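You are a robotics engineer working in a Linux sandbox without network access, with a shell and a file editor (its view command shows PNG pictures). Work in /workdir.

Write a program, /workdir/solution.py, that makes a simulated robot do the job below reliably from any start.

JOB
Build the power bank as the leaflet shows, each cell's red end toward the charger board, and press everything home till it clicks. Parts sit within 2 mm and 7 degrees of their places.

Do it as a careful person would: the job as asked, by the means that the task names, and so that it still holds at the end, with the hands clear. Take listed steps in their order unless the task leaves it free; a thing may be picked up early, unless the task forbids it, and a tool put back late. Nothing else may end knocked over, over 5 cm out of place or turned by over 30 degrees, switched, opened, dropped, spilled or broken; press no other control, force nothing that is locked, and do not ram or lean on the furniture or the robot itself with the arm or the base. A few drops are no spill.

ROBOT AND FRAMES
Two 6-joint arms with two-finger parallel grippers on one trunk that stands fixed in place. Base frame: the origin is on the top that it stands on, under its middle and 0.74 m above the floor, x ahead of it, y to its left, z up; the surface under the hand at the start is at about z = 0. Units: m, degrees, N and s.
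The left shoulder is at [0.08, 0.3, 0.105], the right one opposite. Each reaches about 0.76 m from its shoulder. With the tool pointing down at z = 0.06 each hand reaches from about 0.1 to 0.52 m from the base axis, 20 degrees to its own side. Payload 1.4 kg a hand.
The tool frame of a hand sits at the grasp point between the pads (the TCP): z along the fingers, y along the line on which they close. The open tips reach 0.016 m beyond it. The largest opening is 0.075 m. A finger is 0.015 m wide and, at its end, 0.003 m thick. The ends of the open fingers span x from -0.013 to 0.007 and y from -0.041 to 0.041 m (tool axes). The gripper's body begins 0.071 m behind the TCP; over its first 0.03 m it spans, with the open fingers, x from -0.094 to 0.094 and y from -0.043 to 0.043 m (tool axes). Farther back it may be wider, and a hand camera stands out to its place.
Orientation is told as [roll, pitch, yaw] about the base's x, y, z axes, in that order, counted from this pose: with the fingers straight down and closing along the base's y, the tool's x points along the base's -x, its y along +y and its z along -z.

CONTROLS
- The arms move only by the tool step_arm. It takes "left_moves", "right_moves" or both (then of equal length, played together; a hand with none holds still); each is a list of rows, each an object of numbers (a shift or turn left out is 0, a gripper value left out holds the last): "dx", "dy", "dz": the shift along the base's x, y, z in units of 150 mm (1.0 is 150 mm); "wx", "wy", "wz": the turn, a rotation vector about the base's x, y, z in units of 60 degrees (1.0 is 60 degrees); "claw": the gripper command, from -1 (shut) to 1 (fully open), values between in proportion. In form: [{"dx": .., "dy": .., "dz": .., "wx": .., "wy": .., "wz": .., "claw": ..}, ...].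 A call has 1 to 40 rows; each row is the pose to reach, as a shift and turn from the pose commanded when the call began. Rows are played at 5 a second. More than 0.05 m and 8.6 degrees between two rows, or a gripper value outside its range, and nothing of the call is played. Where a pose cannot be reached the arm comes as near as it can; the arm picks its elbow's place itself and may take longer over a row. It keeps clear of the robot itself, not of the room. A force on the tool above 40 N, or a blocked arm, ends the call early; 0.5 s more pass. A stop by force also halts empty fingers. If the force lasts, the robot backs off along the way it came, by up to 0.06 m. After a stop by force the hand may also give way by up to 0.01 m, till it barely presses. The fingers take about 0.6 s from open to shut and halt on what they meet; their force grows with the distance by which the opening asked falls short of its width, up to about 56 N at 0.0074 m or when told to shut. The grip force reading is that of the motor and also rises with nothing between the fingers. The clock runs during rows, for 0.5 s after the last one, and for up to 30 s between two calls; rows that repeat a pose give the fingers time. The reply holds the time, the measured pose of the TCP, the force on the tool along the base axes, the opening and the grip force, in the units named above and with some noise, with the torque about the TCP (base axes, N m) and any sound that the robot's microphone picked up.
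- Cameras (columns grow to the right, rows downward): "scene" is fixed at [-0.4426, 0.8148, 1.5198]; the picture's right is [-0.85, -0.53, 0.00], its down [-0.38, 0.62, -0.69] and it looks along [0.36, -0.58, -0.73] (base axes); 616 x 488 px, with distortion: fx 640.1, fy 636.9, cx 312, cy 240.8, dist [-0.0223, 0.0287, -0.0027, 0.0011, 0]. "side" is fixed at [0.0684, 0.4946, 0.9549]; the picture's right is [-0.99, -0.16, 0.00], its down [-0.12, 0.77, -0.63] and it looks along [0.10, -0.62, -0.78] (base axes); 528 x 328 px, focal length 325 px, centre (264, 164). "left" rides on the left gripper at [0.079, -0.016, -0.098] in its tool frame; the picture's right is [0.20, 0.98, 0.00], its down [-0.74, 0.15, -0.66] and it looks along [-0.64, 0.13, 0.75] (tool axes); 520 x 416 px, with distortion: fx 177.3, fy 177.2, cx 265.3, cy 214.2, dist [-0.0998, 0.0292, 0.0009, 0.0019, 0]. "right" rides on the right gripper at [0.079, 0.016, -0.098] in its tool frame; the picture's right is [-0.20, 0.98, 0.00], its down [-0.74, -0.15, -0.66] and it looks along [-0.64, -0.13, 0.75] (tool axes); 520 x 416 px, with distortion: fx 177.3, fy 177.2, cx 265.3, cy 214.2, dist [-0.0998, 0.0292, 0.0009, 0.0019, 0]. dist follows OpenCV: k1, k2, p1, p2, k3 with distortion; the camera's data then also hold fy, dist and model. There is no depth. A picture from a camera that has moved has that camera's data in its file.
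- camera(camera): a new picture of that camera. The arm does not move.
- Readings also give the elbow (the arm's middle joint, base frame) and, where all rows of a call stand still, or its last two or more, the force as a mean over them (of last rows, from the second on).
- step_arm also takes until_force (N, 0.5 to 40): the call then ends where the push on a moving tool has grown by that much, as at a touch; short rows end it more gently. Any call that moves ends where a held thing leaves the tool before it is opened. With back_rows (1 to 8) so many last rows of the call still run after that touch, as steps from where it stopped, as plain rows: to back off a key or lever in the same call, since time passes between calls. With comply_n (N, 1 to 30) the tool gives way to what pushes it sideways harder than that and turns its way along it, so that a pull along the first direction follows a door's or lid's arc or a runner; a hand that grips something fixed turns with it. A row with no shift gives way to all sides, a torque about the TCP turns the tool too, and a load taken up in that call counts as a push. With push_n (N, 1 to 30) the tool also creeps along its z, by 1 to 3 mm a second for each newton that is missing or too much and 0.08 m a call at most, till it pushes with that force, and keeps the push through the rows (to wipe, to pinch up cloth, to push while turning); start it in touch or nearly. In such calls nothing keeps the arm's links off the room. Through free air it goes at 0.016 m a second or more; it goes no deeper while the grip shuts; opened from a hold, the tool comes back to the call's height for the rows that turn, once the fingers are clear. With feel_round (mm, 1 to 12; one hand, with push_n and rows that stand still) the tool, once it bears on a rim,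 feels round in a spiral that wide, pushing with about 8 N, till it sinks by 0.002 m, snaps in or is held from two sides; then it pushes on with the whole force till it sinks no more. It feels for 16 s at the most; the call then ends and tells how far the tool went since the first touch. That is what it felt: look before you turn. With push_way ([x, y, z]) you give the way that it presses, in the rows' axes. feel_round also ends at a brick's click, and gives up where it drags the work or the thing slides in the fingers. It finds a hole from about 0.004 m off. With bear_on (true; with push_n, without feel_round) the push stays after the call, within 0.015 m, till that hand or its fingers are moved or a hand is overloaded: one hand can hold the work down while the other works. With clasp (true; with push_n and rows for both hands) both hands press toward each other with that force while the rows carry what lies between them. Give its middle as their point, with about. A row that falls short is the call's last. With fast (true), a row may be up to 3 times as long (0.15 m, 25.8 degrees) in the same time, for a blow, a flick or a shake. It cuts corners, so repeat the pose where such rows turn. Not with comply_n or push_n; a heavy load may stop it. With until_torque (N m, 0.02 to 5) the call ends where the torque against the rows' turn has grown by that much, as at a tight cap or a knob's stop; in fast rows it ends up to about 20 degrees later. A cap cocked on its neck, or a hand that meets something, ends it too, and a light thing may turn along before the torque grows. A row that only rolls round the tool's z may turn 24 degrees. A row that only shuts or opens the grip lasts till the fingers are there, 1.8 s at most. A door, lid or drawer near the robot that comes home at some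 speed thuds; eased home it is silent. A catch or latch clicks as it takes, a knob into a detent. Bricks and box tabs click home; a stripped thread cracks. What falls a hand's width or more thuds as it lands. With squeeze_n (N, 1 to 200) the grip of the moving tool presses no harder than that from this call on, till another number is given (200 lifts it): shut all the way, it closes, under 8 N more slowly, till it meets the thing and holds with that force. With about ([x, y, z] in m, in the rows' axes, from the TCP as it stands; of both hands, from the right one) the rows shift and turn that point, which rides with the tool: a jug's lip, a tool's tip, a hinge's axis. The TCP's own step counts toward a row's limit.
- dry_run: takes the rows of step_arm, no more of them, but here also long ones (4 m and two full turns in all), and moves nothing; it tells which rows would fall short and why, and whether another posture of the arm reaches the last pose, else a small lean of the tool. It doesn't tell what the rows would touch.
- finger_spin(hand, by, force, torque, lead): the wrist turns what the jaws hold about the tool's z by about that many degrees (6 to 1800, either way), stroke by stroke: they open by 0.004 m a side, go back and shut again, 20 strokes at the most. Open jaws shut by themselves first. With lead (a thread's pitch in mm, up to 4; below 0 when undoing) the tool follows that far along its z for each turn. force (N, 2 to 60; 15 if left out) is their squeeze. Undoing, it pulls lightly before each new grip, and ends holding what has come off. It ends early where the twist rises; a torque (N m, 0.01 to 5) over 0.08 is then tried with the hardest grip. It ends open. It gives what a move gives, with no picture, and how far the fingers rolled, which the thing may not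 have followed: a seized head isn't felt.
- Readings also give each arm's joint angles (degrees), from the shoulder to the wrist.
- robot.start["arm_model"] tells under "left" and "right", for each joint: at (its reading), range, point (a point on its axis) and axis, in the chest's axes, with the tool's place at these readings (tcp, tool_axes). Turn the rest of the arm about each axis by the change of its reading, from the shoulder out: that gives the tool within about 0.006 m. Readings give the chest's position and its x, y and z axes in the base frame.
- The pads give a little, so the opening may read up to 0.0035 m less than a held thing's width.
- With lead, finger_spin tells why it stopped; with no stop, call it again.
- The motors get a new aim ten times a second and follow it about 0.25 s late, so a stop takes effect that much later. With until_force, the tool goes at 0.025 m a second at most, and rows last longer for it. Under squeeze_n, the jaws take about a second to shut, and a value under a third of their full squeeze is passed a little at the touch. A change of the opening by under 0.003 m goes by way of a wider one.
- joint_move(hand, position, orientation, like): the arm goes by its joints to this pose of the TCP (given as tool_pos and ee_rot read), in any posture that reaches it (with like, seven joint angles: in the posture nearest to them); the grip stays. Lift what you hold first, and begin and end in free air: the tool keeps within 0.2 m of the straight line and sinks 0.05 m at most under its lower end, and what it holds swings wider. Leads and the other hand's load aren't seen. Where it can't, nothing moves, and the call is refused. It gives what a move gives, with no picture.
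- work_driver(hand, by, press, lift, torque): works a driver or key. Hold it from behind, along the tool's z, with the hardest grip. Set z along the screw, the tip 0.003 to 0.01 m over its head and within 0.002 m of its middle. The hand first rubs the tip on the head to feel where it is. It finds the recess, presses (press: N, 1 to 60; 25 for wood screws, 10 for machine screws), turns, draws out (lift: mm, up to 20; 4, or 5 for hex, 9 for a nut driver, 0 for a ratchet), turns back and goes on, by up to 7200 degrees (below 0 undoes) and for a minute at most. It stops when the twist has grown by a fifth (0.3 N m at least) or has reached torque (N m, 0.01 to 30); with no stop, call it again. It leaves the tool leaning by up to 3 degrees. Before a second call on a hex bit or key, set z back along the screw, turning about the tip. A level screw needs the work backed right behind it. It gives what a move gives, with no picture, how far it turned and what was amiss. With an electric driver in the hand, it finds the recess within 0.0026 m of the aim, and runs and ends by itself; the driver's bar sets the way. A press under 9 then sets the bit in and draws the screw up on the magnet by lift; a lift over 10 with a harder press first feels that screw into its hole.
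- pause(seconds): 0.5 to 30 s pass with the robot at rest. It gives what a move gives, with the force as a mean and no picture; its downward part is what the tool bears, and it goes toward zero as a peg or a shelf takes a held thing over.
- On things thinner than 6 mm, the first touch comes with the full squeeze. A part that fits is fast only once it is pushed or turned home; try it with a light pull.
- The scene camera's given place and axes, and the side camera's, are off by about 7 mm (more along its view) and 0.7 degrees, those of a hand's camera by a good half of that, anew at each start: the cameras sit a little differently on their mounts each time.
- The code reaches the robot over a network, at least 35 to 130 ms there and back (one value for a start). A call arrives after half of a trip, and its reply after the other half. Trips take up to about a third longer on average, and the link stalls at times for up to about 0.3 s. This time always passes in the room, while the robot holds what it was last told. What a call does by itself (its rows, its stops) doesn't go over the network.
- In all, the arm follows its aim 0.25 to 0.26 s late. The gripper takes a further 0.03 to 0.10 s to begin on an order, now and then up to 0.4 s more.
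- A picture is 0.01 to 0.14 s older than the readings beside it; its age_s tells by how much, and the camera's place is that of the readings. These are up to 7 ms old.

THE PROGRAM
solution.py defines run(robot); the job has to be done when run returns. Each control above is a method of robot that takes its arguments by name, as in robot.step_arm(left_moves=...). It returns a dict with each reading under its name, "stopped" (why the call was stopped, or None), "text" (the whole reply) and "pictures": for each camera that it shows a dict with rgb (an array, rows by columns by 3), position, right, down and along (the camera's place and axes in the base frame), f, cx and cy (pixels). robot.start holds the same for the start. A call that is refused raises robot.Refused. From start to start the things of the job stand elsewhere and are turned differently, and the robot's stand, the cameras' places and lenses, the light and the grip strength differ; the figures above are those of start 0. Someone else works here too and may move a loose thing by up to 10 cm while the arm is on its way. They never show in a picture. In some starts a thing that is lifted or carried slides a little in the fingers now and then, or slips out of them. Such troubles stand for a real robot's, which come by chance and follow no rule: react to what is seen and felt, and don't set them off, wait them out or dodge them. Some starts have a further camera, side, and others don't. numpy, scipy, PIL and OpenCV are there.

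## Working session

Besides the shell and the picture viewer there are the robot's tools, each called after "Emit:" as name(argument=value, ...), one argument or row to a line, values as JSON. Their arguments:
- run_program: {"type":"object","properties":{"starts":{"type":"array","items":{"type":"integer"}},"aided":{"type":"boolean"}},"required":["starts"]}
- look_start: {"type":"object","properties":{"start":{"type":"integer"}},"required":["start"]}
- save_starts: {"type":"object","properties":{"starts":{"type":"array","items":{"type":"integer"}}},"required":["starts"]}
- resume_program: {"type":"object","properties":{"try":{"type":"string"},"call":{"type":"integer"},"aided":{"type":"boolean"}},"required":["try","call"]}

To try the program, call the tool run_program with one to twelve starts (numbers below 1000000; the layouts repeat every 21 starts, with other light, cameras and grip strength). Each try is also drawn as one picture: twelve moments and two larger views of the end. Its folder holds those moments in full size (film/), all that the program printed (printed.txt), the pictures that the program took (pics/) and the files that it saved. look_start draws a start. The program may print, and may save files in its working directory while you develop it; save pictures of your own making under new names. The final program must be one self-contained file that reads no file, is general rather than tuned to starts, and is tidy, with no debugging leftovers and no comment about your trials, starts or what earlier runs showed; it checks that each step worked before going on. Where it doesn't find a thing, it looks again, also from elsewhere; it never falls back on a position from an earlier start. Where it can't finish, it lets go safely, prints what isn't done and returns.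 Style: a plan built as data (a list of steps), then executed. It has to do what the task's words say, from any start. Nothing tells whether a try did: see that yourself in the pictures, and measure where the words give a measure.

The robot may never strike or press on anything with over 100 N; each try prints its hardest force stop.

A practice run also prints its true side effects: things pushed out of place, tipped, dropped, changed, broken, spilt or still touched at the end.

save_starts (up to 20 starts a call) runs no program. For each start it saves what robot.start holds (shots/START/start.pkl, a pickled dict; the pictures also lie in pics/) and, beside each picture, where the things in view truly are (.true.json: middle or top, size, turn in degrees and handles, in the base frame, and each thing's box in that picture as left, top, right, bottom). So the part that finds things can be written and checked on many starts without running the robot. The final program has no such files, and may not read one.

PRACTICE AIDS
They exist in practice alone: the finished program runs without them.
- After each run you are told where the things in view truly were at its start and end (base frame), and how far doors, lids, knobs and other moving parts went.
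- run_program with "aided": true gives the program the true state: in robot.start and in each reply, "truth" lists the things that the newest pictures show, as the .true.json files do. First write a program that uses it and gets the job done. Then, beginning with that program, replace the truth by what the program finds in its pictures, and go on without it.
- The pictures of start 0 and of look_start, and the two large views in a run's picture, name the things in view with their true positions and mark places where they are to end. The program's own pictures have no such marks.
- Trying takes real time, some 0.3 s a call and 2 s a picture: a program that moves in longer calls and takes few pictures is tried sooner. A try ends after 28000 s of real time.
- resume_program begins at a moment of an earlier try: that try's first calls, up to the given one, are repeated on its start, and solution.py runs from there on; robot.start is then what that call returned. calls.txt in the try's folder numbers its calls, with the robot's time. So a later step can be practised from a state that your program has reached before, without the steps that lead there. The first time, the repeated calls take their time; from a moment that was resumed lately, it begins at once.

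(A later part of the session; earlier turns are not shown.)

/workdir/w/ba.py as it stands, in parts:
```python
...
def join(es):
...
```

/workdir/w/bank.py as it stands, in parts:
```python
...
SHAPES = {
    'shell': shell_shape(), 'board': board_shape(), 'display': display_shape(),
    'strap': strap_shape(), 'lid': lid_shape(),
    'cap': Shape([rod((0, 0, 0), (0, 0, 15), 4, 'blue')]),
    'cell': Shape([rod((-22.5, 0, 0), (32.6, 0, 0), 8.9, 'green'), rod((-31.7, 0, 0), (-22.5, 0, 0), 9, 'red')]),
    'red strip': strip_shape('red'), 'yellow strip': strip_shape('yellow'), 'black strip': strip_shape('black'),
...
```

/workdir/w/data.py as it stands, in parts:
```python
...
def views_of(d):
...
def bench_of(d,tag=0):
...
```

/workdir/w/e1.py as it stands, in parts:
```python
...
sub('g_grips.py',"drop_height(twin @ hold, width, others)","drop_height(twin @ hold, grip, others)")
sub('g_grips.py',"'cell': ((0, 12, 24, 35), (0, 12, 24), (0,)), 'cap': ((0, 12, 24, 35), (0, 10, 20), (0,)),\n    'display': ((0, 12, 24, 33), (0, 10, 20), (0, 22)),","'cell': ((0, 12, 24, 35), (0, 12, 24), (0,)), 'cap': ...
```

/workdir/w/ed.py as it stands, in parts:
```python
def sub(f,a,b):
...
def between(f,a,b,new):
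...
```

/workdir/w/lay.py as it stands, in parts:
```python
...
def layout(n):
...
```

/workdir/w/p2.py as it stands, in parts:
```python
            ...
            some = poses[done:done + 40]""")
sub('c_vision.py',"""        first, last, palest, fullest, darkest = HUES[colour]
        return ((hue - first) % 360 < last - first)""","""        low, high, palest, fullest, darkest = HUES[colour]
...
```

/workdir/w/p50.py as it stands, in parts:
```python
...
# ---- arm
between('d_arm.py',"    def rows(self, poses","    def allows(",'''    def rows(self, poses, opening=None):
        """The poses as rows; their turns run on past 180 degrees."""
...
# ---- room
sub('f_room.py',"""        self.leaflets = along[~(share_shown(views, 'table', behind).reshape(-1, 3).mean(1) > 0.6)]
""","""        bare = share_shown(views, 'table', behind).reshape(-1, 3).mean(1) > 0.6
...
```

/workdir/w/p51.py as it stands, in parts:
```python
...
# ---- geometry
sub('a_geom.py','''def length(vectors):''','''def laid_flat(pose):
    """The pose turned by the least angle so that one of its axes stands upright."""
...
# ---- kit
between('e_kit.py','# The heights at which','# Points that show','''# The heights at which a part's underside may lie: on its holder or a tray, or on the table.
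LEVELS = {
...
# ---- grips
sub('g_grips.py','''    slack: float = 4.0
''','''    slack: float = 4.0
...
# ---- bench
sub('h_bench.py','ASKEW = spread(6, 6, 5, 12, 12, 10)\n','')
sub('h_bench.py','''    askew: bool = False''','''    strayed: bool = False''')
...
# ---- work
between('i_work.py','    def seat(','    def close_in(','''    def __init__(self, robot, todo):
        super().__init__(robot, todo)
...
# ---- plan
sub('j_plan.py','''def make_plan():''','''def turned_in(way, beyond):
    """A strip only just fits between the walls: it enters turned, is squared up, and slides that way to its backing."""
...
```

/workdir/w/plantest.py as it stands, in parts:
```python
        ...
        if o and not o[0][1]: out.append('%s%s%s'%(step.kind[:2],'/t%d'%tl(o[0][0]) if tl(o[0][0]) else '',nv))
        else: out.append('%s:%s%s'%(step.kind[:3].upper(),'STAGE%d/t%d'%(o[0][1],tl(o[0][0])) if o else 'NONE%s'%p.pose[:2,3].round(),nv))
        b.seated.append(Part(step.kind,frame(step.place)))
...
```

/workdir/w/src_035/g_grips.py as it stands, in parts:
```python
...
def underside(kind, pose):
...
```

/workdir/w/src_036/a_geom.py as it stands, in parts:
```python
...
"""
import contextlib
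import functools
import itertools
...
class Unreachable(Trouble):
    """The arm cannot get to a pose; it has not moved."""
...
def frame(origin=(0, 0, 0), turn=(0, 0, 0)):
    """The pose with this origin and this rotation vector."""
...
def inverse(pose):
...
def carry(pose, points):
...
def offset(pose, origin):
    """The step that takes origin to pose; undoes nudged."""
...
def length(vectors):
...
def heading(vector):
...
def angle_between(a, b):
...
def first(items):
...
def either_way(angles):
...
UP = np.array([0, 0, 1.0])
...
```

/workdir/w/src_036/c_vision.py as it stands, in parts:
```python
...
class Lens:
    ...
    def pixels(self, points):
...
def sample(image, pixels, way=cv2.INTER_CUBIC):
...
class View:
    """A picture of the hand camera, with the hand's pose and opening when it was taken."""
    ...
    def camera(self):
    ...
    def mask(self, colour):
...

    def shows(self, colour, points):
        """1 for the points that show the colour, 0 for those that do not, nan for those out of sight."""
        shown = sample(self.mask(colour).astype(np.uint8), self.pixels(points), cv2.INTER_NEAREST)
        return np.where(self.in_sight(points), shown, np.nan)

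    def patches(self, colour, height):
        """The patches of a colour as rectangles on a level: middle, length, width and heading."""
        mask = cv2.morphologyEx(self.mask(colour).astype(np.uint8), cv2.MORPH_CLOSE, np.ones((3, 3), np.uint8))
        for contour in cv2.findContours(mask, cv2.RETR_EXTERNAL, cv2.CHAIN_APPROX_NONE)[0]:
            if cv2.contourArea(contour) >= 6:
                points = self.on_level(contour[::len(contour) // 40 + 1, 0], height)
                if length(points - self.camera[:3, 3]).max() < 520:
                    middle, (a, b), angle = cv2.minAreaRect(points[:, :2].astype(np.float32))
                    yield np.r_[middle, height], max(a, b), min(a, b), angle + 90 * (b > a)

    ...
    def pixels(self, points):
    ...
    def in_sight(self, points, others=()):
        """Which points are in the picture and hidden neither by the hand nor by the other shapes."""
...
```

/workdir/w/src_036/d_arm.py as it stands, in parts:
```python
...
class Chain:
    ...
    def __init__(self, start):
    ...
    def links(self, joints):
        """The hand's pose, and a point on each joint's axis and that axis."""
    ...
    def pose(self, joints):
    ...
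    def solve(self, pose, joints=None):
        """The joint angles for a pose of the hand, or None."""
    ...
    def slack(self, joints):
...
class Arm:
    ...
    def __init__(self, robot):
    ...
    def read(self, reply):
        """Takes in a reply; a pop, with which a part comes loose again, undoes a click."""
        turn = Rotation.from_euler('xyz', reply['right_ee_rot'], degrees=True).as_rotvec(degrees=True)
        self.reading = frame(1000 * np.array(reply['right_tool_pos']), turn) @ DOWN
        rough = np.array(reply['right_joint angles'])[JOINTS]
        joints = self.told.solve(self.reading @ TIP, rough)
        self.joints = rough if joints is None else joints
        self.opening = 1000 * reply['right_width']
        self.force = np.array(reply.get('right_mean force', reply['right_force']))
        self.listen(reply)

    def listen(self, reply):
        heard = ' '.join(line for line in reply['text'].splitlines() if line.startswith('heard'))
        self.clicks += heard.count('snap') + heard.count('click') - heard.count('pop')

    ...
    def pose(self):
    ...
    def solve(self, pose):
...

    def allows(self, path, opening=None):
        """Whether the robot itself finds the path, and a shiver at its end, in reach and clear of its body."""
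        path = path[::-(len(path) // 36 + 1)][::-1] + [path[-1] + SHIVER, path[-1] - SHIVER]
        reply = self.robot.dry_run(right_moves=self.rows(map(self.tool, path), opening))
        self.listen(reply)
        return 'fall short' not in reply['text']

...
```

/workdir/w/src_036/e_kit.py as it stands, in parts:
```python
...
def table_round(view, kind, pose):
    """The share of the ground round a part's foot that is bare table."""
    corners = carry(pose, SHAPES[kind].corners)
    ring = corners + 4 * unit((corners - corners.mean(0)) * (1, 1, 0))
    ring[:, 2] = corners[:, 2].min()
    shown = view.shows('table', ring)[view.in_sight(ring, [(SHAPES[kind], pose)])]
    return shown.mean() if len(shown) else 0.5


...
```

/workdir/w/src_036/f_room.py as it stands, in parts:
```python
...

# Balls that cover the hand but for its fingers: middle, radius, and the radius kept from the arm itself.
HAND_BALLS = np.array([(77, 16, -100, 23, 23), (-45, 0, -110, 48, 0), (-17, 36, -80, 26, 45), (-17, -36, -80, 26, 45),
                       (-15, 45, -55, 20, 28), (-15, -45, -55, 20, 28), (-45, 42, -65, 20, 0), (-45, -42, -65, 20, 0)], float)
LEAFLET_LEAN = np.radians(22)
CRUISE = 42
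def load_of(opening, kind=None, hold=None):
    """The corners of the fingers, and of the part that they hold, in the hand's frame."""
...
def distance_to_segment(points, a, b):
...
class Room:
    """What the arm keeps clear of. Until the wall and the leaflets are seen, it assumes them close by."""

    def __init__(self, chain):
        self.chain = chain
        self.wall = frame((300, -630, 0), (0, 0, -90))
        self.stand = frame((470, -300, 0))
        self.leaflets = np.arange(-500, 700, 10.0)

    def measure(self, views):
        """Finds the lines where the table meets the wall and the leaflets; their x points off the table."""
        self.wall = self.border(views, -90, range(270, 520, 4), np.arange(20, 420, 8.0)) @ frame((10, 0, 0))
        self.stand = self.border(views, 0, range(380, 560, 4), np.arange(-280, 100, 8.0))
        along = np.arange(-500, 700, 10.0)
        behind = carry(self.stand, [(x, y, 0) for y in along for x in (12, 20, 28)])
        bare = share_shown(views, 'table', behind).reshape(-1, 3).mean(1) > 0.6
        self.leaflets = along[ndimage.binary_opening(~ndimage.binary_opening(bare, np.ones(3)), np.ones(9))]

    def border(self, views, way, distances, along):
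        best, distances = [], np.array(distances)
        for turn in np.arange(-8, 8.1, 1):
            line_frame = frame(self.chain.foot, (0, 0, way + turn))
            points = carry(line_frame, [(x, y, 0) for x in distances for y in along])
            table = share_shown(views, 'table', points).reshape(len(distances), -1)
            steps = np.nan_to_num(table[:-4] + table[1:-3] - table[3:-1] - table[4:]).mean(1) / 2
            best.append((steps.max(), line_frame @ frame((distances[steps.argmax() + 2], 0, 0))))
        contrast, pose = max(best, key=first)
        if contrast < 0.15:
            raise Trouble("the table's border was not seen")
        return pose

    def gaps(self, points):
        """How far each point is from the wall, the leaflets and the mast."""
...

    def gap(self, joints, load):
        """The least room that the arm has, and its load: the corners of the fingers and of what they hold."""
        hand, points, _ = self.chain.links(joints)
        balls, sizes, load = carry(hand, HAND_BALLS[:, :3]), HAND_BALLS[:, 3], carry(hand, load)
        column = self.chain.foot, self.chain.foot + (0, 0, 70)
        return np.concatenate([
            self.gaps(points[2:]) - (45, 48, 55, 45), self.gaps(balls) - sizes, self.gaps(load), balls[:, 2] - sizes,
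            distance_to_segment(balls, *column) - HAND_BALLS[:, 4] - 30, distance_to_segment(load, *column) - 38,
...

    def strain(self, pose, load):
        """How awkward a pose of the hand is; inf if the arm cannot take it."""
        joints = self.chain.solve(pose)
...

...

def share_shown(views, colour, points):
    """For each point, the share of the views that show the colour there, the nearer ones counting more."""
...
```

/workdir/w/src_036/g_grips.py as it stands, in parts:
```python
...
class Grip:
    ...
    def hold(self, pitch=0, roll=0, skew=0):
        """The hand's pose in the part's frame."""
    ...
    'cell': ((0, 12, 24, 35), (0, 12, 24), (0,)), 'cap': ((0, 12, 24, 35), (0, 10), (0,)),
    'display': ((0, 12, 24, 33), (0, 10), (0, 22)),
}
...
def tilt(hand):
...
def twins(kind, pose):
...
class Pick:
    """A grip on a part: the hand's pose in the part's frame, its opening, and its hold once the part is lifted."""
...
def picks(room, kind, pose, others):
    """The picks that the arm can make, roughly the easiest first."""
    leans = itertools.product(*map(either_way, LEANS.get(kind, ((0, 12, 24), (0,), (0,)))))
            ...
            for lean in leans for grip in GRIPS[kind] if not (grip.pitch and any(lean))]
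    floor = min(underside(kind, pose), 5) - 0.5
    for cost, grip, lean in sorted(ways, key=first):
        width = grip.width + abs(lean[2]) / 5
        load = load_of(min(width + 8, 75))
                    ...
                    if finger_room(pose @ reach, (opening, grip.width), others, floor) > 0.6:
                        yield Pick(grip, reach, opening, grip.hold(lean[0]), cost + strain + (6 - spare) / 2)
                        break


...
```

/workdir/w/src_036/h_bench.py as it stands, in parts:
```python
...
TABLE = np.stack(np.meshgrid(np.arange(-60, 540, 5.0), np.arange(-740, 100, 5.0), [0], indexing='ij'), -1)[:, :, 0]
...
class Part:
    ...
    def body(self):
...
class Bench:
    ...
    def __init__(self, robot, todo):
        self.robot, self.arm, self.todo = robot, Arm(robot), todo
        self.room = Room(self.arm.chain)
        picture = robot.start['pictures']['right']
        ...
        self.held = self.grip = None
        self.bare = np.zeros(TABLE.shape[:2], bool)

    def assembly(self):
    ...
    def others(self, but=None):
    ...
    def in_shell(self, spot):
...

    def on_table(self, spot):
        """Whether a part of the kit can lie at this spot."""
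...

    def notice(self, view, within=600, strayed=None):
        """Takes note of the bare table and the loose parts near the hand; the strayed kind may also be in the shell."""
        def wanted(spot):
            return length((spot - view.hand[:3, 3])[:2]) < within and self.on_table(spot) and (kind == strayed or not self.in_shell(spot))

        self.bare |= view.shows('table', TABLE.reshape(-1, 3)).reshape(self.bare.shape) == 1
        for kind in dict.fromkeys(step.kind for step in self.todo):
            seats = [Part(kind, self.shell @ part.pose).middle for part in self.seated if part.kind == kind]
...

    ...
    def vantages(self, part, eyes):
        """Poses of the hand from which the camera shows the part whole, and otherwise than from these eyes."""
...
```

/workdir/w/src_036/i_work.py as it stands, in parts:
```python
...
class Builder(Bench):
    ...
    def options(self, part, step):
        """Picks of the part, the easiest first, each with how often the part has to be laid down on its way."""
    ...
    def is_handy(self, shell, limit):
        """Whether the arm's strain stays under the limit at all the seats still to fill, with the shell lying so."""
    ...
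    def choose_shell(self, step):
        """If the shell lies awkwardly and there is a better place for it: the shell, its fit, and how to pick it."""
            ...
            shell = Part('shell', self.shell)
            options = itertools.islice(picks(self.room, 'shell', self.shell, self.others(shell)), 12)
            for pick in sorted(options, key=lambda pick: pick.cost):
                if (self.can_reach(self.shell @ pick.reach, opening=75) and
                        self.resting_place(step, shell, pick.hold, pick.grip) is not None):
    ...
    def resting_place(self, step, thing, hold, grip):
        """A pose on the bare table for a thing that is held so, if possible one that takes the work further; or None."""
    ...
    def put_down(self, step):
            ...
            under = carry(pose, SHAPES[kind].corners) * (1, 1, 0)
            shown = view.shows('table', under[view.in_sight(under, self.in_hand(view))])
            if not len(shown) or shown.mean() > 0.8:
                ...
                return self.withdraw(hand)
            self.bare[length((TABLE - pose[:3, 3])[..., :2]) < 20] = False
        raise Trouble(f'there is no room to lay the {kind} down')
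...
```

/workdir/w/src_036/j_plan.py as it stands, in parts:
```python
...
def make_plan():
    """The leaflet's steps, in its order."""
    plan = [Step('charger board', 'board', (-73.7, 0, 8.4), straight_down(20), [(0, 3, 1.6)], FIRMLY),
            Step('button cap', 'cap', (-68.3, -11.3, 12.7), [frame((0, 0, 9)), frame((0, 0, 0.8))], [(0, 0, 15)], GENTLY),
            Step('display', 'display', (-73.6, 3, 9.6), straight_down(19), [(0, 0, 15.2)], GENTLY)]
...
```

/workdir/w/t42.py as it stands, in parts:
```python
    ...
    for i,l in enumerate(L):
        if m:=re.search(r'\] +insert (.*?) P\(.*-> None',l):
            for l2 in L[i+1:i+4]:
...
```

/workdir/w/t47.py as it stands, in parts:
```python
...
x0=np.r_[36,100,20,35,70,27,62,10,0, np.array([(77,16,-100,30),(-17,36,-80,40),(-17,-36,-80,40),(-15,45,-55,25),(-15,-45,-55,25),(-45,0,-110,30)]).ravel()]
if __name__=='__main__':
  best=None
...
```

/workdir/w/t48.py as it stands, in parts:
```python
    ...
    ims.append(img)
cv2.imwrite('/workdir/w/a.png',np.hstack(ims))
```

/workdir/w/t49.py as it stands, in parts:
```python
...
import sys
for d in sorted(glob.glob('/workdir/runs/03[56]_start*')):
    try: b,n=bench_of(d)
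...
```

```bash
cd /workdir/w; cat > p52.py <<'E'
from ed import *
sub('a_geom.py','import contextlib\n','import bisect\nimport contextlib\n')
between('f_room.py','# Balls that cover','LEAFLET_LEAN','''# Balls that cover the hand but for its fingers, and the wider ones that the robot keeps clear of itself.
HAND_BALLS = np.array([(77, 16, -100, 23), (-45, 0, -110, 48), (-17, 36, -80, 26), (-17, -36, -80, 26),
                       (-15, 45, -55, 20), (-15, -45, -55, 20), (-45, 42, -65, 20), (-45, -42, -65, 20)], float)
GUARD_BALLS = np.array([(84, 20, -134, 46), (-22, 29, -76, 71), (-20, -37, -77, 64), (2, 41, -22, 40),
                        (3, -40, -19, 39), (-63, 0, -203, 78)], float)
''')
sub('f_room.py','''    def __init__(self, chain):
        self.chain = chain
''','''    def __init__(self, arm):
        self.chain, self.told = arm.chain, arm.told
''')
sub('f_room.py','''        behind = carry(self.stand, [(x, y, 0) for y in along for x in (12, 20, 28)])
        bare = share_shown(views, 'table', behind).reshape(-1, 3).mean(1) > 0.6
''','''        behind = carry(self.stand, [(x, y, 0) for y in along for x in range(10, 80, 10)])
        bare = (share_shown(views, 'table', behind).reshape(len(along), -1) > 0.6).any(1)
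''')
between('f_room.py','    def gap(self, joints, load):','    def strain','''    def own_gap(self, joints):
        """The room that is left, as the robot reckons it, between the hand and the arm's foot or its upper link."""
        hand, points, _ = self.told.links(joints)
        balls = carry(hand, GUARD_BALLS[:, :3])
        foot = length(np.maximum(np.abs(balls - self.told.foot) - (7, 76, 50), 0))
        return (np.minimum(foot, distance_to_segment(balls, *points[1:3]) - 15) - GUARD_BALLS[:, 3]).min()

    def gap(self, joints, load):
        """The least room that the arm has, and its load: the corners of the fingers and of what they hold."""
        hand, points, _ = self.chain.links(joints)
        balls, sizes, load = carry(hand, HAND_BALLS[:, :3]), HAND_BALLS[:, 3], carry(hand, load)
        return np.r_[self.gaps(points[2:]) - (45, 48, 55, 45), self.gaps(balls) - sizes, self.gaps(load), balls[:, 2] - sizes,
                     distance_to_segment(load, self.chain.foot, self.chain.foot + 70 * UP) - 38, self.own_gap(joints) + 12].min()

''')
sub('h_bench.py','Room(self.arm.chain)','Room(self.arm)')
sub('h_bench.py','''        self.bare = np.zeros(TABLE.shape[:2], bool)
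''','''        self.votes = np.zeros((2, *TABLE.shape[:2]))

    @property
    def bare(self):
        """Which spots of the table are bare, by the views' votes against and for."""
        return self.votes[1] > 0.5 * self.votes[0]
''')
between('h_bench.py','    def on_table','    def notice','''    def on_table(self, view, spot):
        """Whether a part of the kit can lie where the view shows this spot: not on a leaflet, nor among the other kit."""
        return (spot[0] > 0 and length(spot - self.arm.chain.foot) < 560 and carry(inverse(self.room.wall), spot)[0] > -750 and
                self.room.gaps(np.linspace(view.camera[:3, 3], spot, 40)).min() > 0)

''')
sub('h_bench.py','''            return length((spot - view.hand[:3, 3])[:2]) < within and self.on_table(spot) and (kind == strayed or not self.in_shell(spot))

        self.bare |= view.shows('table', TABLE.reshape(-1, 3)).reshape(self.bare.shape) == 1
''','''            near = length((spot - view.hand[:3, 3])[:2]) < within
            return near and self.on_table(view, spot) and (kind == strayed or not self.in_shell(spot))

        shown = view.shows('table', TABLE.reshape(-1, 3)).reshape(TABLE.shape[:2])
        self.votes += np.array([shown == 0, shown == 1]) * length(TABLE - view.camera[:3, 3]) ** -4
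''')
sub('i_work.py',"self.bare[length((TABLE - pose[:3, 3])[..., :2]) < 20] = False","self.votes[0, length((TABLE - pose[:3, 3])[..., :2]) < 20] = 1")
sub('d_arm.py','''    def allows(self, path, opening=None):
        """Whether the robot itself finds the path, and a shiver at its end, in reach and clear of its body."""
''','''    def allows(self, path, opening=None):
        """Whether the robot itself finds the path, and a shiver at its end, in reach and clear of its body."""
''')
sub('d_arm.py','''        self.listen(reply)
        return 'fall short' not in reply['text']
''','''        self.listen(reply)
        if 'no clear posture' in reply['text']:
            raise Unreachable('a pose is too close to the robot')
        return 'fall short' not in reply['text']
''')
sub('g_grips.py','''    """The picks that the arm can make, roughly the easiest first."""''','''    """The picks that the arm can make, the easiest first."""''')
sub('g_grips.py','''    floor = min(underside(kind, pose), 5) - 0.5
    for cost, grip, lean in sorted(ways, key=first):
''','''    floor, found = min(underside(kind, pose), 5) - 0.5, []
    for cost, grip, lean in sorted(ways, key=first):
        while found and found[0].cost < cost + 1:
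            yield found.pop(0)
''')
sub('g_grips.py','''                        yield Pick(grip, reach, opening, grip.hold(lean[0]), cost + strain + (6 - spare) / 2)
                        break
''','''                        pick = Pick(grip, reach, opening, grip.hold(lean[0]), cost + strain + (6 - spare) / 2)
                        bisect.insort(found, pick, key=lambda pick: pick.cost)
                        break
    yield from found
''')
sub('i_work.py','''            options = itertools.islice(picks(self.room, 'shell', self.shell, self.others(shell)), 12)
            for pick in sorted(options, key=lambda pick: pick.cost):
''','''            for pick in itertools.islice(picks(self.room, 'shell', self.shell, self.others(shell)), 12):
''')
sub('j_plan.py',"[frame((0, 0, 9)), frame((0, 0, 0.8))]","[frame((0, 0, z)) for z in (9, 0.8, 2.4)]")
E
python p52.py; sh mk.sh; cat > real.py <<'E'
"""Offline benches rebuilt from stored views."""
from data import *
import time
def real(d,cache={}):
    d='/workdir/runs/'+d; b,n=bench_of(d); V=[v for v in views_of(d) if v.n<=n]
    b.__dict__.pop('bare',None); b.votes=np.zeros((2,*TABLE.shape[:2])); b.room.told=b.arm.told; b.todo=make_plan(); b.loose=[]; b.fumbles=0
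    for v in V: v.hand=b.arm.chain.pose(v.joints); v.mount=b.mount
    b.room.measure(V)
    for k,v in enumerate(V): b.notice(v,600*(k<4 or k>=len(V)-10))
    def can_reach(*poses,opening=None):
        for p in poses:
            j=b.arm.chain.solve(p)
            if j is None or b.room.own_gap(j)<BIAS[0]: return False
        return True
    b.can_reach=can_reach; b.find_shell=lambda:None; b.V=V
    return b
BIAS=[4]
def draw_map(b,extra=()):
    img=np.repeat(b.bare.T[::-1,:,None]*np.uint8(200),3,2); img=cv2.resize(img,None,fx=2.5,fy=2.5,interpolation=0)
    px=lambda p:np.c_[(p[:,0]+62)/2,(97-p[:,1])/2].astype(np.int32)
    for p in b.loose+[Part('shell',b.shell)]: cv2.polylines(img,[cv2.convexHull(px(carry(p.pose,SHAPES[p.kind].corners)))],True,(0,0,255),1)
    for p in extra: cv2.polylines(img,[cv2.convexHull(px(carry(p.pose,SHAPES[p.kind].corners)))],True,(0,160,0),2)
    for q in px(carry(b.room.stand,[(0,y,0) for y in b.room.leaflets])): cv2.circle(img,tuple(q.tolist()),2,(255,0,0),-1)
    return img
if __name__=='__main__':
    ims=[]
    for d in sys.argv[1:]:
        b=real(d); t0=time.time(); out=[]; ex=[]
        if not b.is_handy(b.shell,2.6):
            c=b.choose_shell(None); P=b.resting_place(None,c[0],c[2].hold,c[2].grip) if c else None
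            out.append('SHELL '+(str(offset(P,b.shell).round()[[0,1,5]])+str(c[2].reach[:3,3].round()) if c else 'STUCK')+'%.0fs'%(time.time()-t0))
            if c: ex=[Part('shell',P)]
        ims.append(draw_map(b,ex))
        if ex: b.shell=P
        for step in make_plan():
            mine=sorted([p for p in b.loose if p.kind==step.kind],key=lambda p:-p.worth)
            if not mine: out.append(step.kind+':-'); continue
            p=mine[0]; o=[x for x in b.options(p,step) if b.can_reach(p.pose@x[0].reach)]; V=b.vantages(p,[]); b.loose.remove(p)
            tl=lambda pk:round(angle_between(pk.reach[:3,2],-UP)); nv='' if len(V)>5 else '/V%d'%len(V)
            if o and not o[0][1]: out.append('%s%s%s%s'%(step.kind[:2],'/t%d'%tl(o[0][0]) if tl(o[0][0]) else '','/c%.0f'%o[0][0].cost if o[0][0].cost>5 else '',nv))
            else: out.append('%s:%s%s'%(step.kind[:3].upper(),'STAGE%d/t%d'%(o[0][1],tl(o[0][0])) if o else 'NONE%s'%p.pose[:2,3].round(),nv))
            b.seated.append(Part(step.kind,frame(step.place)))
        print(d,'%.0fs'%(time.time()-t0),' '.join(out),'| extra',[(p.kind,p.pose[:2,3].round().tolist(),round(p.worth,2)) for p in b.loose],flush=True)
    cv2.imwrite('/workdir/w/a.png',np.hstack(ims))
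E
python real.py 036_start21 036_start22 036_start24 036_start29 036_start30
```

```text
036_start21 20s SHELL [-1. -0. 56.][ 0.  0. 14.]0s bo ca/t36/c14 di re ye bl ce ce/t12 ce ce ce/t12 ce/t35/c11 st st li | extra []
036_start22 20s SHELL [ 21.  19. -73.][-0.  0. 14.]0s bo ca di re ye bl CEL:STAGE1/t12 ce ce/t12/c7 ce CEL:STAGE1/t17 CEL:STAGE1/t12 st st/t12 li | extra [('cap', [406.0, -225.0], np.float64(0.12))]
036_start24 19s bo ca/t24 di re ye bl/t12 CEL:STAGE1/t24 ce/t12 ce ce ce cell:- st/t12 st li | extra []
036_start29 16s SHELL [36. 53. 69.][-0.  0. 14.]0s bo ca di re ye bl ce ce ce ce/t24/c13 CEL:STAGE1/t35 ce/t12 st/t10 st li | extra []
036_start30 73s SHELL STUCK60s BOA:STAGE1/t0 ca DIS:NONE[ 115. -333.] re/t12 ye bl ce/t12 ce/t12/c6 ce/t12 ce cell:- cell:- STR:NONE[ 414. -620.] strap:- li | extra []
```

View /workdir/w/a.png

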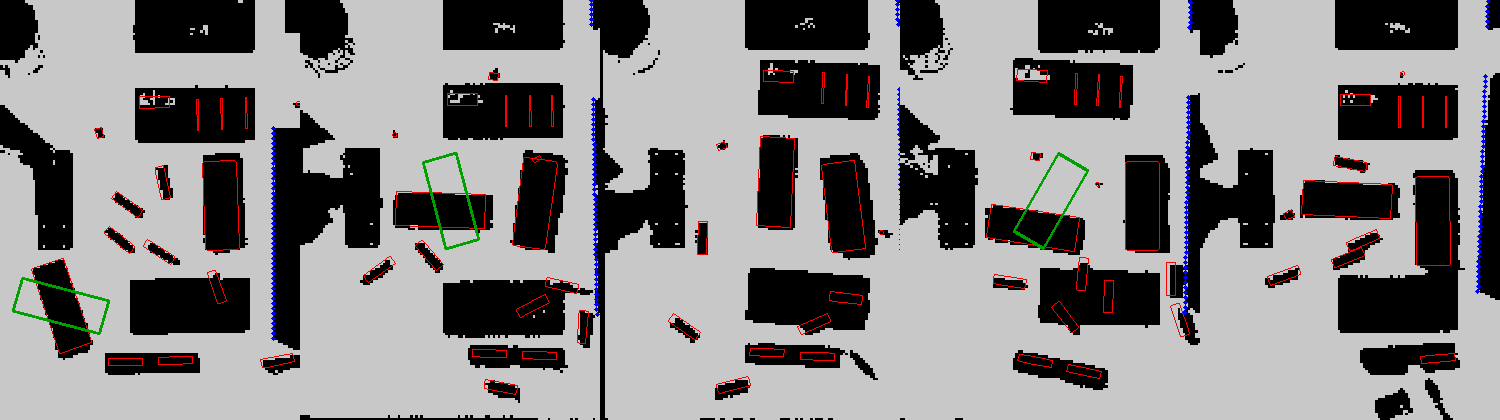

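```bash
cd /workdir/w; python - <<'E'
from real import *
from lay import layout
for t in layout(9):
    if t['centre'][1]<0.05: print(t['name'],t['centre'],t['size'],t['yaw'])
b,n=bench_of('/workdir/runs/036_start30'); print(b.room.wall[:2,3],heading(b.room.wall[:3,0]),[(p.kind,p.pose[:2,3].round().tolist(),round(p.worth,2)) for p in b.loose])
b=real('036_start30');print(b.room.wall[:2,3],heading(b.room.wall[:3,0]))
E
ls ../shots/9/pics
```

```text
white bank shell [0.242, -0.303, 0.012] [0.178, 0.068, 0.024] -4.0
red contact strip [0.348, -0.13, 0.014] [0.004, 0.062, 0.017] 0.0
yellow contact strip [0.394, -0.13, 0.014] [0.004, 0.062, 0.017] 0.0
black contact strip [0.44, -0.13, 0.014] [0.004, 0.062, 0.017] 0.0
charger board [0.262, -0.105, 0.018] [0.023, 0.06, 0.009] -90.0
level display [0.125, -0.333, 0.008] [0.014, 0.018, 0.016] -65.0
blue button cap [0.35, -0.056, 0.008] [0.008, 0.008, 0.015] 86.0
round green cell [0.412, -0.689, 0.009] [0.065, 0.018, 0.018] -64.0
round green cell [0.248, -0.232, 0.009] [0.065, 0.018, 0.018] -12.0
round green cell [0.117, -0.453, 0.009] [0.065, 0.018, 0.018] 20.0
round green cell [0.272, -0.385, 0.009] [0.065, 0.018, 0.018] 23.0
round green cell [0.241, -0.418, 0.009] [0.065, 0.018, 0.018] -158.0
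round green cell [0.322, -0.692, 0.009] [0.065, 0.018, 0.018] -158.0
orange cell strap [0.309, -0.612, 0.013] [0.014, 0.068, 0.006] -87.0
orange cell strap [0.408, -0.606, 0.013] [0.014, 0.068, 0.006] -87.0
blue bank lid [0.413, -0.348, 0.019] [0.178, 0.068, 0.005] -89.0
[  76.64 -615.47] -87.0 [('display', [115.0, -334.0], np.float64(0.25)), ('cell', [235.0, -418.0], np.float64(0.67)), ('cell', [263.0, -384.0], np.float64(0.55)), ('cell', [106.0, -454.0], np.float64(0.77)), ('lid', [404.0, -345.0], np.float64(1.01)), ('red strip', [336.0, -128.0], np.float64(0.65)), ('yellow strip', [384.0, -126.0], np.float64(0.7)), ('board', [250.0, -103.0], np.float64(0.38)), ('black strip', [430.0, -127.0], np.float64(0.61)), ('cap', [343.0, -51.0], np.float64(0.57)), ('cell', [238.0, -231.0], np.float64(0.61))]
[  76.64 -615.47] -87.0
000_left.json
000_left.png
000_left.true.json
000_right.json
000_right.png
000_right.true.json
000_scene.json
000_scene.png
000_scene.true.json
000_side.json
000_side.png
000_side.true.json
```

View /workdir/shots/9/pics/000_scene.png

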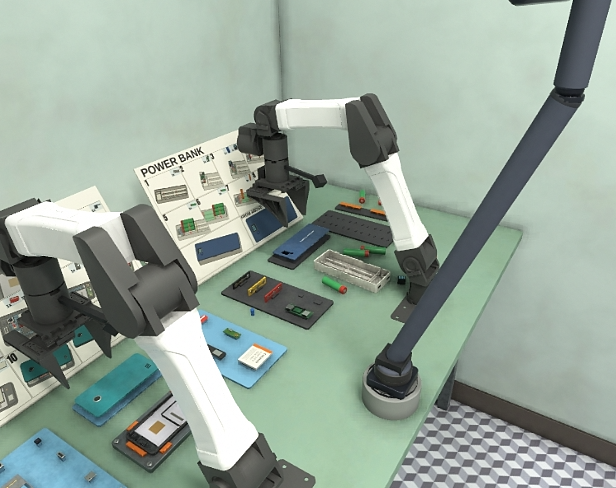

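```bash
cd /workdir/w; grep -h "measure" ../runs/03[56]_start*/log.txt | sed -E 's/.*-> None //' | head -0; for d in ../runs/03[456]_start*; do echo -n "$(basename $d): "; grep "measure" $d/log.txt | sed -E 's/.*None P\(([^ ]*) h([^ ]*) [^)]*\).*/\1 \2;/' | tr '\n' ' '; echo; done; python - <<'E'
from real import *
b=real('036_start30'); p=[p for p in b.loose if p.kind=='display'][0]; print(p.pose[:3,3],heading(p.pose[:3,0]))
res=[]
for grip in GRIPS['display']:
  for tw in twins('display',np.eye(4)):
    for lean in itertools.product(either_way((0,12,24,33,40,50)),either_way((0,10,20)),either_way((0,22))):
        h=p.pose@tw@grip.hold(*lean); j=b.arm.chain.solve(h)
        if j is not None and b.arm.chain.slack(j)>2.5: res.append((round(b.room.own_gap(j)),round(b.room.gap(j,load_of(22))),round(b.arm.chain.slack(j)),grip.width,grip.point[1],lean,round(tilt(h)),j.round().tolist()))
res.sort(key=lambda r:-r[0]); seen=set()
for r in res:
    if r[6] not in seen: seen.add(r[6]); print(r)
E
```

```text
034_start10: 52.1,-752.0,0.0 -91.0; 52.2,-748.0,0.0 -91.0; 
034_start13: 52.0,-755.9,0.0 -91.0; 52.1,-751.9,0.0 -91.0; [653 908s]    !! stopped in row 2 (right hand): the force on the tool passed its limit at 40 N (the readings are from after the stop); the commanded pose is now the measured one ['heard: snap', 'stopped in row 2 (right hand): the force on the tool passed its limit at 40 N (the readings are from after the stop); the commanded pose is now the measured one'] [653 908s]  push P(266.4,-375.2,24.1 h89.2 t0.4) 24  TROUBLE stopped in row 2 (right hand): the force on the tool passed its limit at 40 N (the readings are from after the stop); the commanded pose is now the measured one [653 908s] press right cell of the second row (0 0 9)  TROUBLE stopped in row 2 (right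 hand): the force on the tool passed its limit at 40 N (the readings are from after the stop); the commanded pose is now the measured one [653 908s] STEP FAILED right cell of the second row stopped in row 2 (right hand): the force on the tool passed its limit at 40 N (the readings are from after the stop); the commanded pose is now the measured one 
034_start15: 53.8,-647.8,0.0 -91.0; 53.8,-647.8,0.0 -91.0; 
034_start17: 52.2,-752.0,0.0 -91.0; 52.3,-748.0,0.0 -91.0; 
034_start3: 59.8,-752.0,0.0 -90.0; 59.8,-748.0,0.0 -90.0; 
034_start5: 60.0,-752.0,0.0 -90.0; 60.0,-752.0,0.0 -90.0; 
035_start0: 52.1,-751.9,0.0 -91.0; 52.1,-751.9,0.0 -91.0; 52.1,-751.9,0.0 -91.0; 52.1,-751.9,0.0 -91.0; 
035_start1: 52.1,-747.8,0.0 -91.0; 59.9,-747.9,0.0 -90.0; 59.9,-743.9,0.0 -90.0; 
035_start10: 60.0,-756.1,0.0 -90.0; 60.0,-752.1,0.0 -90.0; 
035_start13: 52.0,-755.9,0.0 -91.0; 60.0,-752.0,0.0 -90.0; 
035_start14: 52.3,-747.9,0.0 -91.0; 60.1,-752.0,0.0 -90.0; [413 628s]    !! stopped in row 9 (right hand): the held thing left the tool; the commanded pose is now the measured one ['stopped in row 9 (right hand): the held thing left the tool; the commanded pose is now the measured one'] [413 628s]   glide P(119.6,-527.4,48.7 h91.9 t0.2) None shake=1 TROUBLE stopped in row 9 (right hand): the held thing left the tool; the commanded pose is now the measured one [413 628s]  settle P(119.6,-527.4,48.7 h91.9 t0.2) within=1 tries=4 TROUBLE stopped in row 9 (right hand): the held thing left the tool; the commanded pose is now the measured one 
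035_start15: 53.8,-647.8,0.0 -91.0; 53.8,-647.8,0.0 -91.0; 
035_start17: 52.2,-752.0,0.0 -91.0; 52.3,-748.0,0.0 -91.0; 
035_start2: 53.2,-703.9,0.0 -91.0; 60.3,-704.0,0.0 -90.0; [1018 1208s]    !! stopped in row 7 (right hand): the held thing left the tool; the commanded pose is now the measured one ['stopped in row 7 (right hand): the held thing left the tool; the commanded pose is now the measured one'] [1018 1208s]  settle P(267.0,-259.3,84.2 h-168.5 t0.3) within=1 tries=4 TROUBLE stopped in row 7 (right hand): the held thing left the tool; the commanded pose is now the measured one 
035_start20: 59.9,-647.9,0.0 -90.0; 66.0,-647.8,0.0 -89.0; 
035_start6: 47.9,-647.8,0.0 -92.0; 53.9,-651.9,0.0 -91.0; 47.9,-647.8,0.0 -92.0; 47.9,-647.8,0.0 -92.0; 
035_start7: 60.0,-648.1,0.0 -90.0; 60.0,-644.1,0.0 -90.0; 
035_start9: 60.1,-751.9,0.0 -90.0; 60.1,-751.9,0.0 -90.0; 
036_start21: 60.0,-752.1,0.0 -90.0; 60.0,-752.1,0.0 -90.0; 60.0,-752.1,0.0 -90.0; 
036_start22: 59.9,-748.1,0.0 -90.0; 59.9,-744.1,0.0 -90.0; 
036_start24: 52.3,-748.0,0.0 -91.0; 60.1,-748.1,0.0 -90.0; 
036_start26: 68.1,-755.9,0.0 -89.0; 60.1,-752.0,0.0 -90.0; 
036_start27: 54.0,-648.1,0.0 -91.0; 54.0,-648.1,0.0 -91.0; 
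036_start28: 60.1,-647.7,0.0 -90.0; 60.1,-647.7,0.0 -90.0; 
036_start29: 52.1,-747.8,0.0 -91.0; 52.1,-747.8,0.0 -91.0; 
036_start30: 76.6,-615.5,0.0 -87.0; 76.6,-615.5,0.0 -87.0; [2261 4778s]    !! stopped in row 5 (right hand): the held thing left the tool; the commanded pose is now the measured one ['stopped in row 5 (right hand): the held thing left the tool; the commanded pose is now the measured one'] [2261 4778s]  put_down charger board  TROUBLE stopped in row 5 (right hand): the held thing left the tool; the commanded pose is now the measured one [2261 4778s] fetch charger board  TROUBLE stopped in row 5 (right hand): the held thing left the tool; the commanded pose is now the measured one [2261 4778s] MISHAP stopped in row 5 (right hand): the held thing left the tool; the commanded pose is now the measured one 
036_start32: 53.9,-647.9,0.0 -91.0; 53.9,-647.9,0.0 -91.0; 
036_start33: 60.0,-695.9,0.0 -90.0; 66.9,-695.8,0.0 -89.0; 
036_start37: 59.9,-755.8,0.0 -90.0; 59.9,-751.8,0.0 -90.0; 
036_start40: 53.1,-696.1,0.0 -91.0; 53.1,-696.1,0.0 -91.0; 
[ 115.3  -332.65    2.16] 115.68718092930276
(8, 13, 20, 14, 3, (24, -20, 0), 31, [-12.0, 2.0, 140.0, 68.0, 89.0, -34.0])
(5, -1, 18, 14, 3, (40, -20, 22), 44, [9.0, 16.0, 137.0, 70.0, 97.0, -29.0])
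(5, -13, 14, 18, 0, (50, 20, 22), 53, [-23.0, 29.0, 129.0, 74.0, 97.0, 13.0])
(4, 6, 18, 14, 0, (33, -20, 0), 38, [-9.0, 11.0, 137.0, 70.0, 92.0, -28.0])
(-2, -7, 14, 18, 0, (50, 10, 22), 51, [-31.0, 27.0, 130.0, 74.0, 93.0, 8.0])
(-3, 9, 21, 14, -3, (12, -20, -22), 23, [-34.0, -10.0, 144.0, 67.0, 83.0, -36.0])
(-3, 9, 21, 14, 3, (33, -10, 22), 34, [15.0, 3.0, 143.0, 67.0, 99.0, -27.0])
(-4, 5, 18, 18, 0, (40, 10, 22), 41, [-30.0, 16.0, 134.0, 70.0, 94.0, 10.0])
(-6, -1, 15, 14, 3, (50, 0, -22), 50, [-5.0, 26.0, 132.0, 73.0, 98.0, -5.0])
(-7, 5, 22, 18, 0, (24, 10, 22), 26, [-28.0, -2.0, 141.0, 66.0, 95.0, 14.0])
(-8, 4, 23, 18, 0, (0, 20, 22), 20, [-7.0, -23.0, 149.0, 65.0, 108.0, 37.0])
(-9, 3, 24, 18, 0, (12, 10, 22), 16, [-25.0, -17.0, 146.0, 64.0, 98.0, 18.0])
(-10, 2, 18, 18, 0, (40, 0, 22), 40, [-38.0, 15.0, 135.0, 70.0, 89.0, 4.0])
(-11, 1, 24, 18, 0, (0, 10, 22), 10, [-19.0, -32.0, 151.0, 64.0, 101.0, 24.0])
(-11, 1, 21, 18, 0, (33, 0, 22), 33, [-38.0, 7.0, 138.0, 67.0, 89.0, 4.0])
(-17, -5, 23, 14, 3, (24, 0, 22), 24, [21.0, -13.0, 149.0, 65.0, 102.0, -25.0])
(-17, -5, 20, 18, 0, (-12, 0, 22), 12, [-30.0, -54.0, 155.0, 66.0, 94.0, 12.0])
(-24, -12, 23, 18, 0, (0, 0, 0), 0, [-43.0, -38.0, 152.0, 64.0, 92.0, 22.0])
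(-30, -18, 24, 18, 0, (12, -10, 0), 15, [-61.0, -23.0, 149.0, 64.0, 81.0, 4.0])
```

```bash
cd /workdir/w; cat > t50.py <<'E'
from data import *
ims=[]
for d in sorted(glob.glob('/workdir/runs/03[56]_start*')):
    try: b,n=bench_of(d)
    except Exception as e: continue
    V=[v for v in views_of(d) if v.n<=n]
    for v in V: v.hand=b.arm.chain.pose(v.joints); v.mount=b.mount
    L=frame(b.arm.chain.foot,(0,0,-90)); D=np.arange(270,560,8); A=np.arange(20,420,8.)
    S=share_shown(V,'table',carry(L,[(x,y,0) for x in D for y in A])).reshape(len(D),-1)
    print(d[-11:],round(-b.room.wall[1,3]-300),''.join('?' if np.isnan(r).all() else str(min(9,int(np.nanmean(r)*10))) for r in S))
    if d.endswith('036_start30'):
        v=min(V,key=lambda v:v.hand[1,3]); m=v.mask('table'); im=np.clip(v.rgb,0,255).astype(np.uint8); cv2.imwrite('a.png',np.hstack([im[...,::-1],np.repeat(m[...,None]*np.uint8(255),3,2)]))
E
python t50.py
```

```text
/035_start1 444 3797555558899888899993000000000000000
035_start10 452 4788899887666667788999100000000000000
035_start13 452 9975555588998777777899322111000000000
035_start14 452 5999888877655677899998221000000000000
035_start15 348 5566789992111110000000000000000000000
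035_start17 448 6999999965555578999999100000000000000
/035_start2 404 5557899998899999776555433222111100000
035_start20 348 9999999981111100000000000000000000000
/035_start7 344 6789999970000000000000000000000000000
/035_start9 452 9985555578999988878888211100000000000
036_start21 452 6888844444799999999999111111000000000
036_start22 444 3797555558899888999992000000000000000
036_start24 448 7895444468899888999997455433211111111
036_start26 452 9999876445689999888897000000000000000
036_start27 348 8998999993111121110000000000000000000
036_start28 348 6789999990000000000000000000000000000
036_start29 448 9999987655567899999998100000000000000
036_start30 315 8996555556799988777788766665554444333
036_start32 348 8888889993332222111110000000000000000
036_start33 396 5558999988899951121110000000000000000
036_start37 452 7999999998766544578999110000000000000
036_start40 396 5558988777789994110000000000000000000
```

View /workdir/w/a.png

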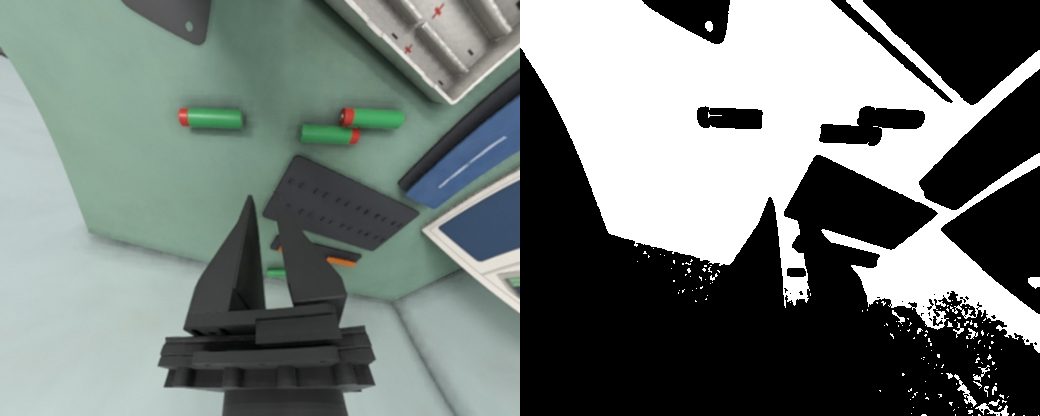

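```bash
cd /workdir/w; cat > p53.py <<'E'
from ed import *
sub('c_vision.py','''    def patches(self, colour, height):''','''    def greenness(self, points):
        """How green the points look; nan for those that are dark, gaudy or out of sight."""
        red, green, blue = sample(self.rgb, self.pixels(points)).T
        share = 1 - (red + blue) / 2 / np.maximum(green, 1)
        return np.where(self.in_sight(points) & (green > 70) & (np.abs(share - 0.1) < 0.2), share, np.nan)

    def patches(self, colour, height):''')
between('f_room.py','def share_shown',None,'''def consensus(views, reading, points):
    """For each point, the mean of what the views read there, the nearer ones counting more."""
    read = np.array([reading(view, points) for view in views])
    weights = np.array([length(points - view.camera[:3, 3]) ** -4 for view in views]) * np.isfinite(read)
    return np.nansum(read * weights, 0) / np.where(weights.any(0), weights.sum(0), np.nan)


''')
sub('f_room.py',"(share_shown(views, 'table', behind)","(consensus(views, View.shows_table, behind)")
sub('f_room.py','''            table = share_shown(views, 'table', points).reshape(len(distances), -1)
            steps = np.nan_to_num(table[:-4] + table[1:-3] - table[3:-1] - table[4:]).mean(1) / 2
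''','''            green = consensus(views, View.greenness, points).reshape(len(distances), -1)
            steps = np.nan_to_num(green[:-4] + green[1:-3] - green[3:-1] - green[4:]).clip(-0.2, 0.2).mean(1) / 2
''')
sub('f_room.py',"contrast < 0.15","contrast < 0.01")
sub('c_vision.py','''    def shows(self, colour, points):
        """1 for the points that show the colour, 0 for those that do not, nan for those out of sight."""
        shown = sample(self.mask(colour).astype''','''    def shows_table(self, points):
        """1 for the points that show the bare table, 0 for those that do not, nan for those out of sight."""
        shown = sample(self.mask('table').astype''')
sub('e_kit.py',"view.shows('table', ring)","view.shows_table(ring)")
sub('h_bench.py',"view.shows('table', TABLE","view.shows_table(TABLE")
sub('i_work.py',"view.shows('table', under","view.shows_table(under")
sub('g_grips.py',"'display': ((0, 12, 24, 33), (0, 10), (0, 22))","'display': ((0, 12, 24, 33), (0, 10, 20), (0, 22))")
E
python p53.py; sh mk.sh; grep -n "\.shows(" ../src/*.py; cat > t50.py <<'E'
from data import *
for d in sorted(glob.glob('/workdir/runs/03[456]_start*')):
    try: b,n=bench_of(d)
    except Exception as e: continue
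    V=[v for v in views_of(d) if v.n<=n]
    for v in V: v.hand=b.arm.chain.pose(v.joints); v.mount=b.mount
    L=frame(b.arm.chain.foot,(0,0,-90)); D=np.arange(270,560,4); A=np.arange(20,420,8.)
    g=consensus(V[:15],View.greenness,carry(L,[(x,y,0) for x in D for y in A])).reshape(len(D),-1)
    st=np.nan_to_num(g[:-4]+g[1:-3]-g[3:-1]-g[4:]).clip(-.2,.2).mean(1)/2; k=st.argmax(); rest=np.delete(st,range(max(k-5,0),min(k+6,len(st))))
    f=lambda r:'%.0f/%.0f %.0f/%.0f n%d'%(r.wall[1,3],heading(r.wall[:3,0]),r.stand[0,3],heading(r.stand[:3,0]),len(r.leaflets))
    o=f(b.room); b.room.measure(V[:15]); o1=f(b.room); b.room.measure(V)
    print(d[-11:],o,'|',o1,'|',f(b.room),'| %.3f next %.3f'%(st[k],rest.max()))
E
python t50.py
```

```text
034_start10 -748/-91 524/0 n85 | -752/-90 524/1 n70 | -748/-90 524/0 n80 | 0.051 next 0.011
034_start13 -752/-91 532/0 n82 | -748/-91 532/1 n55 | -748/-90 532/1 n81 | 0.046 next 0.011
034_start15 -648/-91 528/1 n81 | -644/-91 528/0 n82 | -648/-90 528/1 n70 | 0.062 next 0.001
034_start17 -748/-91 536/0 n86 | -748/-91 536/0 n81 | -748/-91 536/-1 n79 | 0.052 next 0.008
/034_start3 -748/-90 544/1 n85 | -748/-90 544/1 n80 | -748/-89 544/1 n80 | 0.054 next 0.006
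/034_start5 -752/-90 516/1 n86 | -748/-90 516/2 n60 | -748/-90 512/2 n44 | 0.047 next 0.007
/035_start1 -744/-90 528/1 n86 | -744/-90 532/0 n80 | -740/-90 528/1 n80 | 0.065 next 0.004
035_start10 -752/-90 524/0 n85 | -752/-90 524/1 n73 | -748/-90 524/1 n81 | 0.051 next 0.008
035_start13 -752/-90 532/0 n82 | -748/-91 532/1 n55 | -748/-90 532/1 n81 | 0.047 next 0.011
035_start14 -752/-90 528/1 n85 | -748/-90 528/1 n81 | -744/-90 528/1 n80 | 0.044 next 0.013
035_start15 -648/-91 524/2 n79 | -644/-91 524/0 n82 | -644/-91 524/2 n43 | 0.057 next 0.002
035_start17 -748/-91 536/0 n86 | -748/-91 536/1 n55 | -748/-91 536/-1 n79 | 0.052 next 0.007
/035_start2 -704/-90 468/2 n64 | -700/-90 468/2 n43 | -696/-90 468/2 n44 | 0.054 next 0.004
035_start20 -648/-89 508/2 n80 | -644/-89 511/3 n55 | -644/-89 507/3 n42 | 0.057 next 0.002
/035_start7 -644/-90 532/1 n87 | -644/-90 536/2 n73 | -644/-90 531/4 n45 | 0.067 next 0.002
/035_start9 -752/-90 500/-2 n86 | -748/-90 504/-2 n78 | -748/-90 503/-3 n73 | 0.046 next 0.009
036_start21 -752/-90 484/0 n61 | -752/-89 488/-1 n60 | -752/-89 484/0 n43 | 0.070 next 0.008
036_start22 -744/-90 528/1 n81 | -744/-90 532/1 n81 | -744/-90 528/1 n80 | 0.048 next 0.006
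036_start24 -748/-90 540/1 n81 | -744/-90 540/2 n44 | -744/-90 540/2 n69 | 0.060 next 0.010
036_start26 -752/-90 512/1 n80 | -752/-89 516/1 n81 | -748/-89 512/2 n44 | 0.049 next 0.015
036_start27 -648/-91 492/-1 n79 | -648/-90 496/0 n46 | -648/-90 492/-1 n42 | 0.065 next 0.005
036_start28 -648/-90 532/0 n71 | -644/-90 536/2 n77 | -644/-90 532/2 n43 | 0.066 next 0.002
036_start29 -748/-91 512/-1 n86 | -748/-90 516/1 n58 | -748/-90 516/-1 n78 | 0.061 next 0.014
036_start30 -615/-87 500/-2 n79 | -748/-90 500/-2 n77 | -748/-90 500/-2 n78 | 0.045 next 0.008
036_start32 -648/-91 496/1 n72 | -644/-91 496/1 n44 | -644/-91 496/1 n56 | 0.057 next 0.003
036_start33 -696/-89 515/4 n45 | -692/-90 515/4 n53 | -692/-89 515/4 n44 | 0.053 next 0.003
036_start37 -752/-90 524/1 n81 | -748/-90 524/2 n45 | -748/-90 524/1 n81 | 0.038 next 0.005
036_start40 -696/-91 492/0 n87 | -696/-91 492/1 n65 | -696/-90 492/1 n73 | 0.057 next 0.004
```

```bash
cd /workdir/w; sed -i 's/600\*(k<4 or k>=len(V)-10)/600*(k<4 or k>=len(V)-12)/' real.py; python real.py 036_start30 035_start9 036_start27 036_start37 036_start40
```

```text
036_start30 30s SHELL [-143. -243.    3.][ 0.  0. 14.]1s bo ca DIS:STAGE1/t31 re ye bl ce/t12 ce ce ce ce/t12/c10 ce/t24/c8 st/t12 st li | extra [('strap', [414.0, -620.0], np.float64(0.27))]
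035_start9 26s SHELL [-143. -243.    3.][ 0.  0. 14.]1s bo ca DIS:STAGE1/t31 re ye bl ce/t12 ce ce/t17/c9 ce ce ce/t24/c8 st st/t12 li | extra []
036_start27 19s SHELL [-13.  13. -53.][-0.  0. 14.]1s bo ca di re ye bl/t12 ce/t12 ce/t12 ce ce ce/t17/c11 ce st st/t10 li | extra [('cap', [394.0, -306.0], np.float64(0.35)), ('strap', [287.0, -568.0], np.float64(0.26))]
036_start37 24s SHELL [ 3. -7. 60.][ 0.  0. 14.]0s bo ca di re ye bl ce ce/t12 ce ce/t27/c10 ce cell:- st/t10 st/t10 li | extra []
036_start40 18s bo ca di/t10 re ye bl CEL:STAGE1/t35 ce/t12 ce ce ce/t12 ce/t17/c7 st st li | extra [('cell', [225.0, -10.0], np.float64(0.14))]
```

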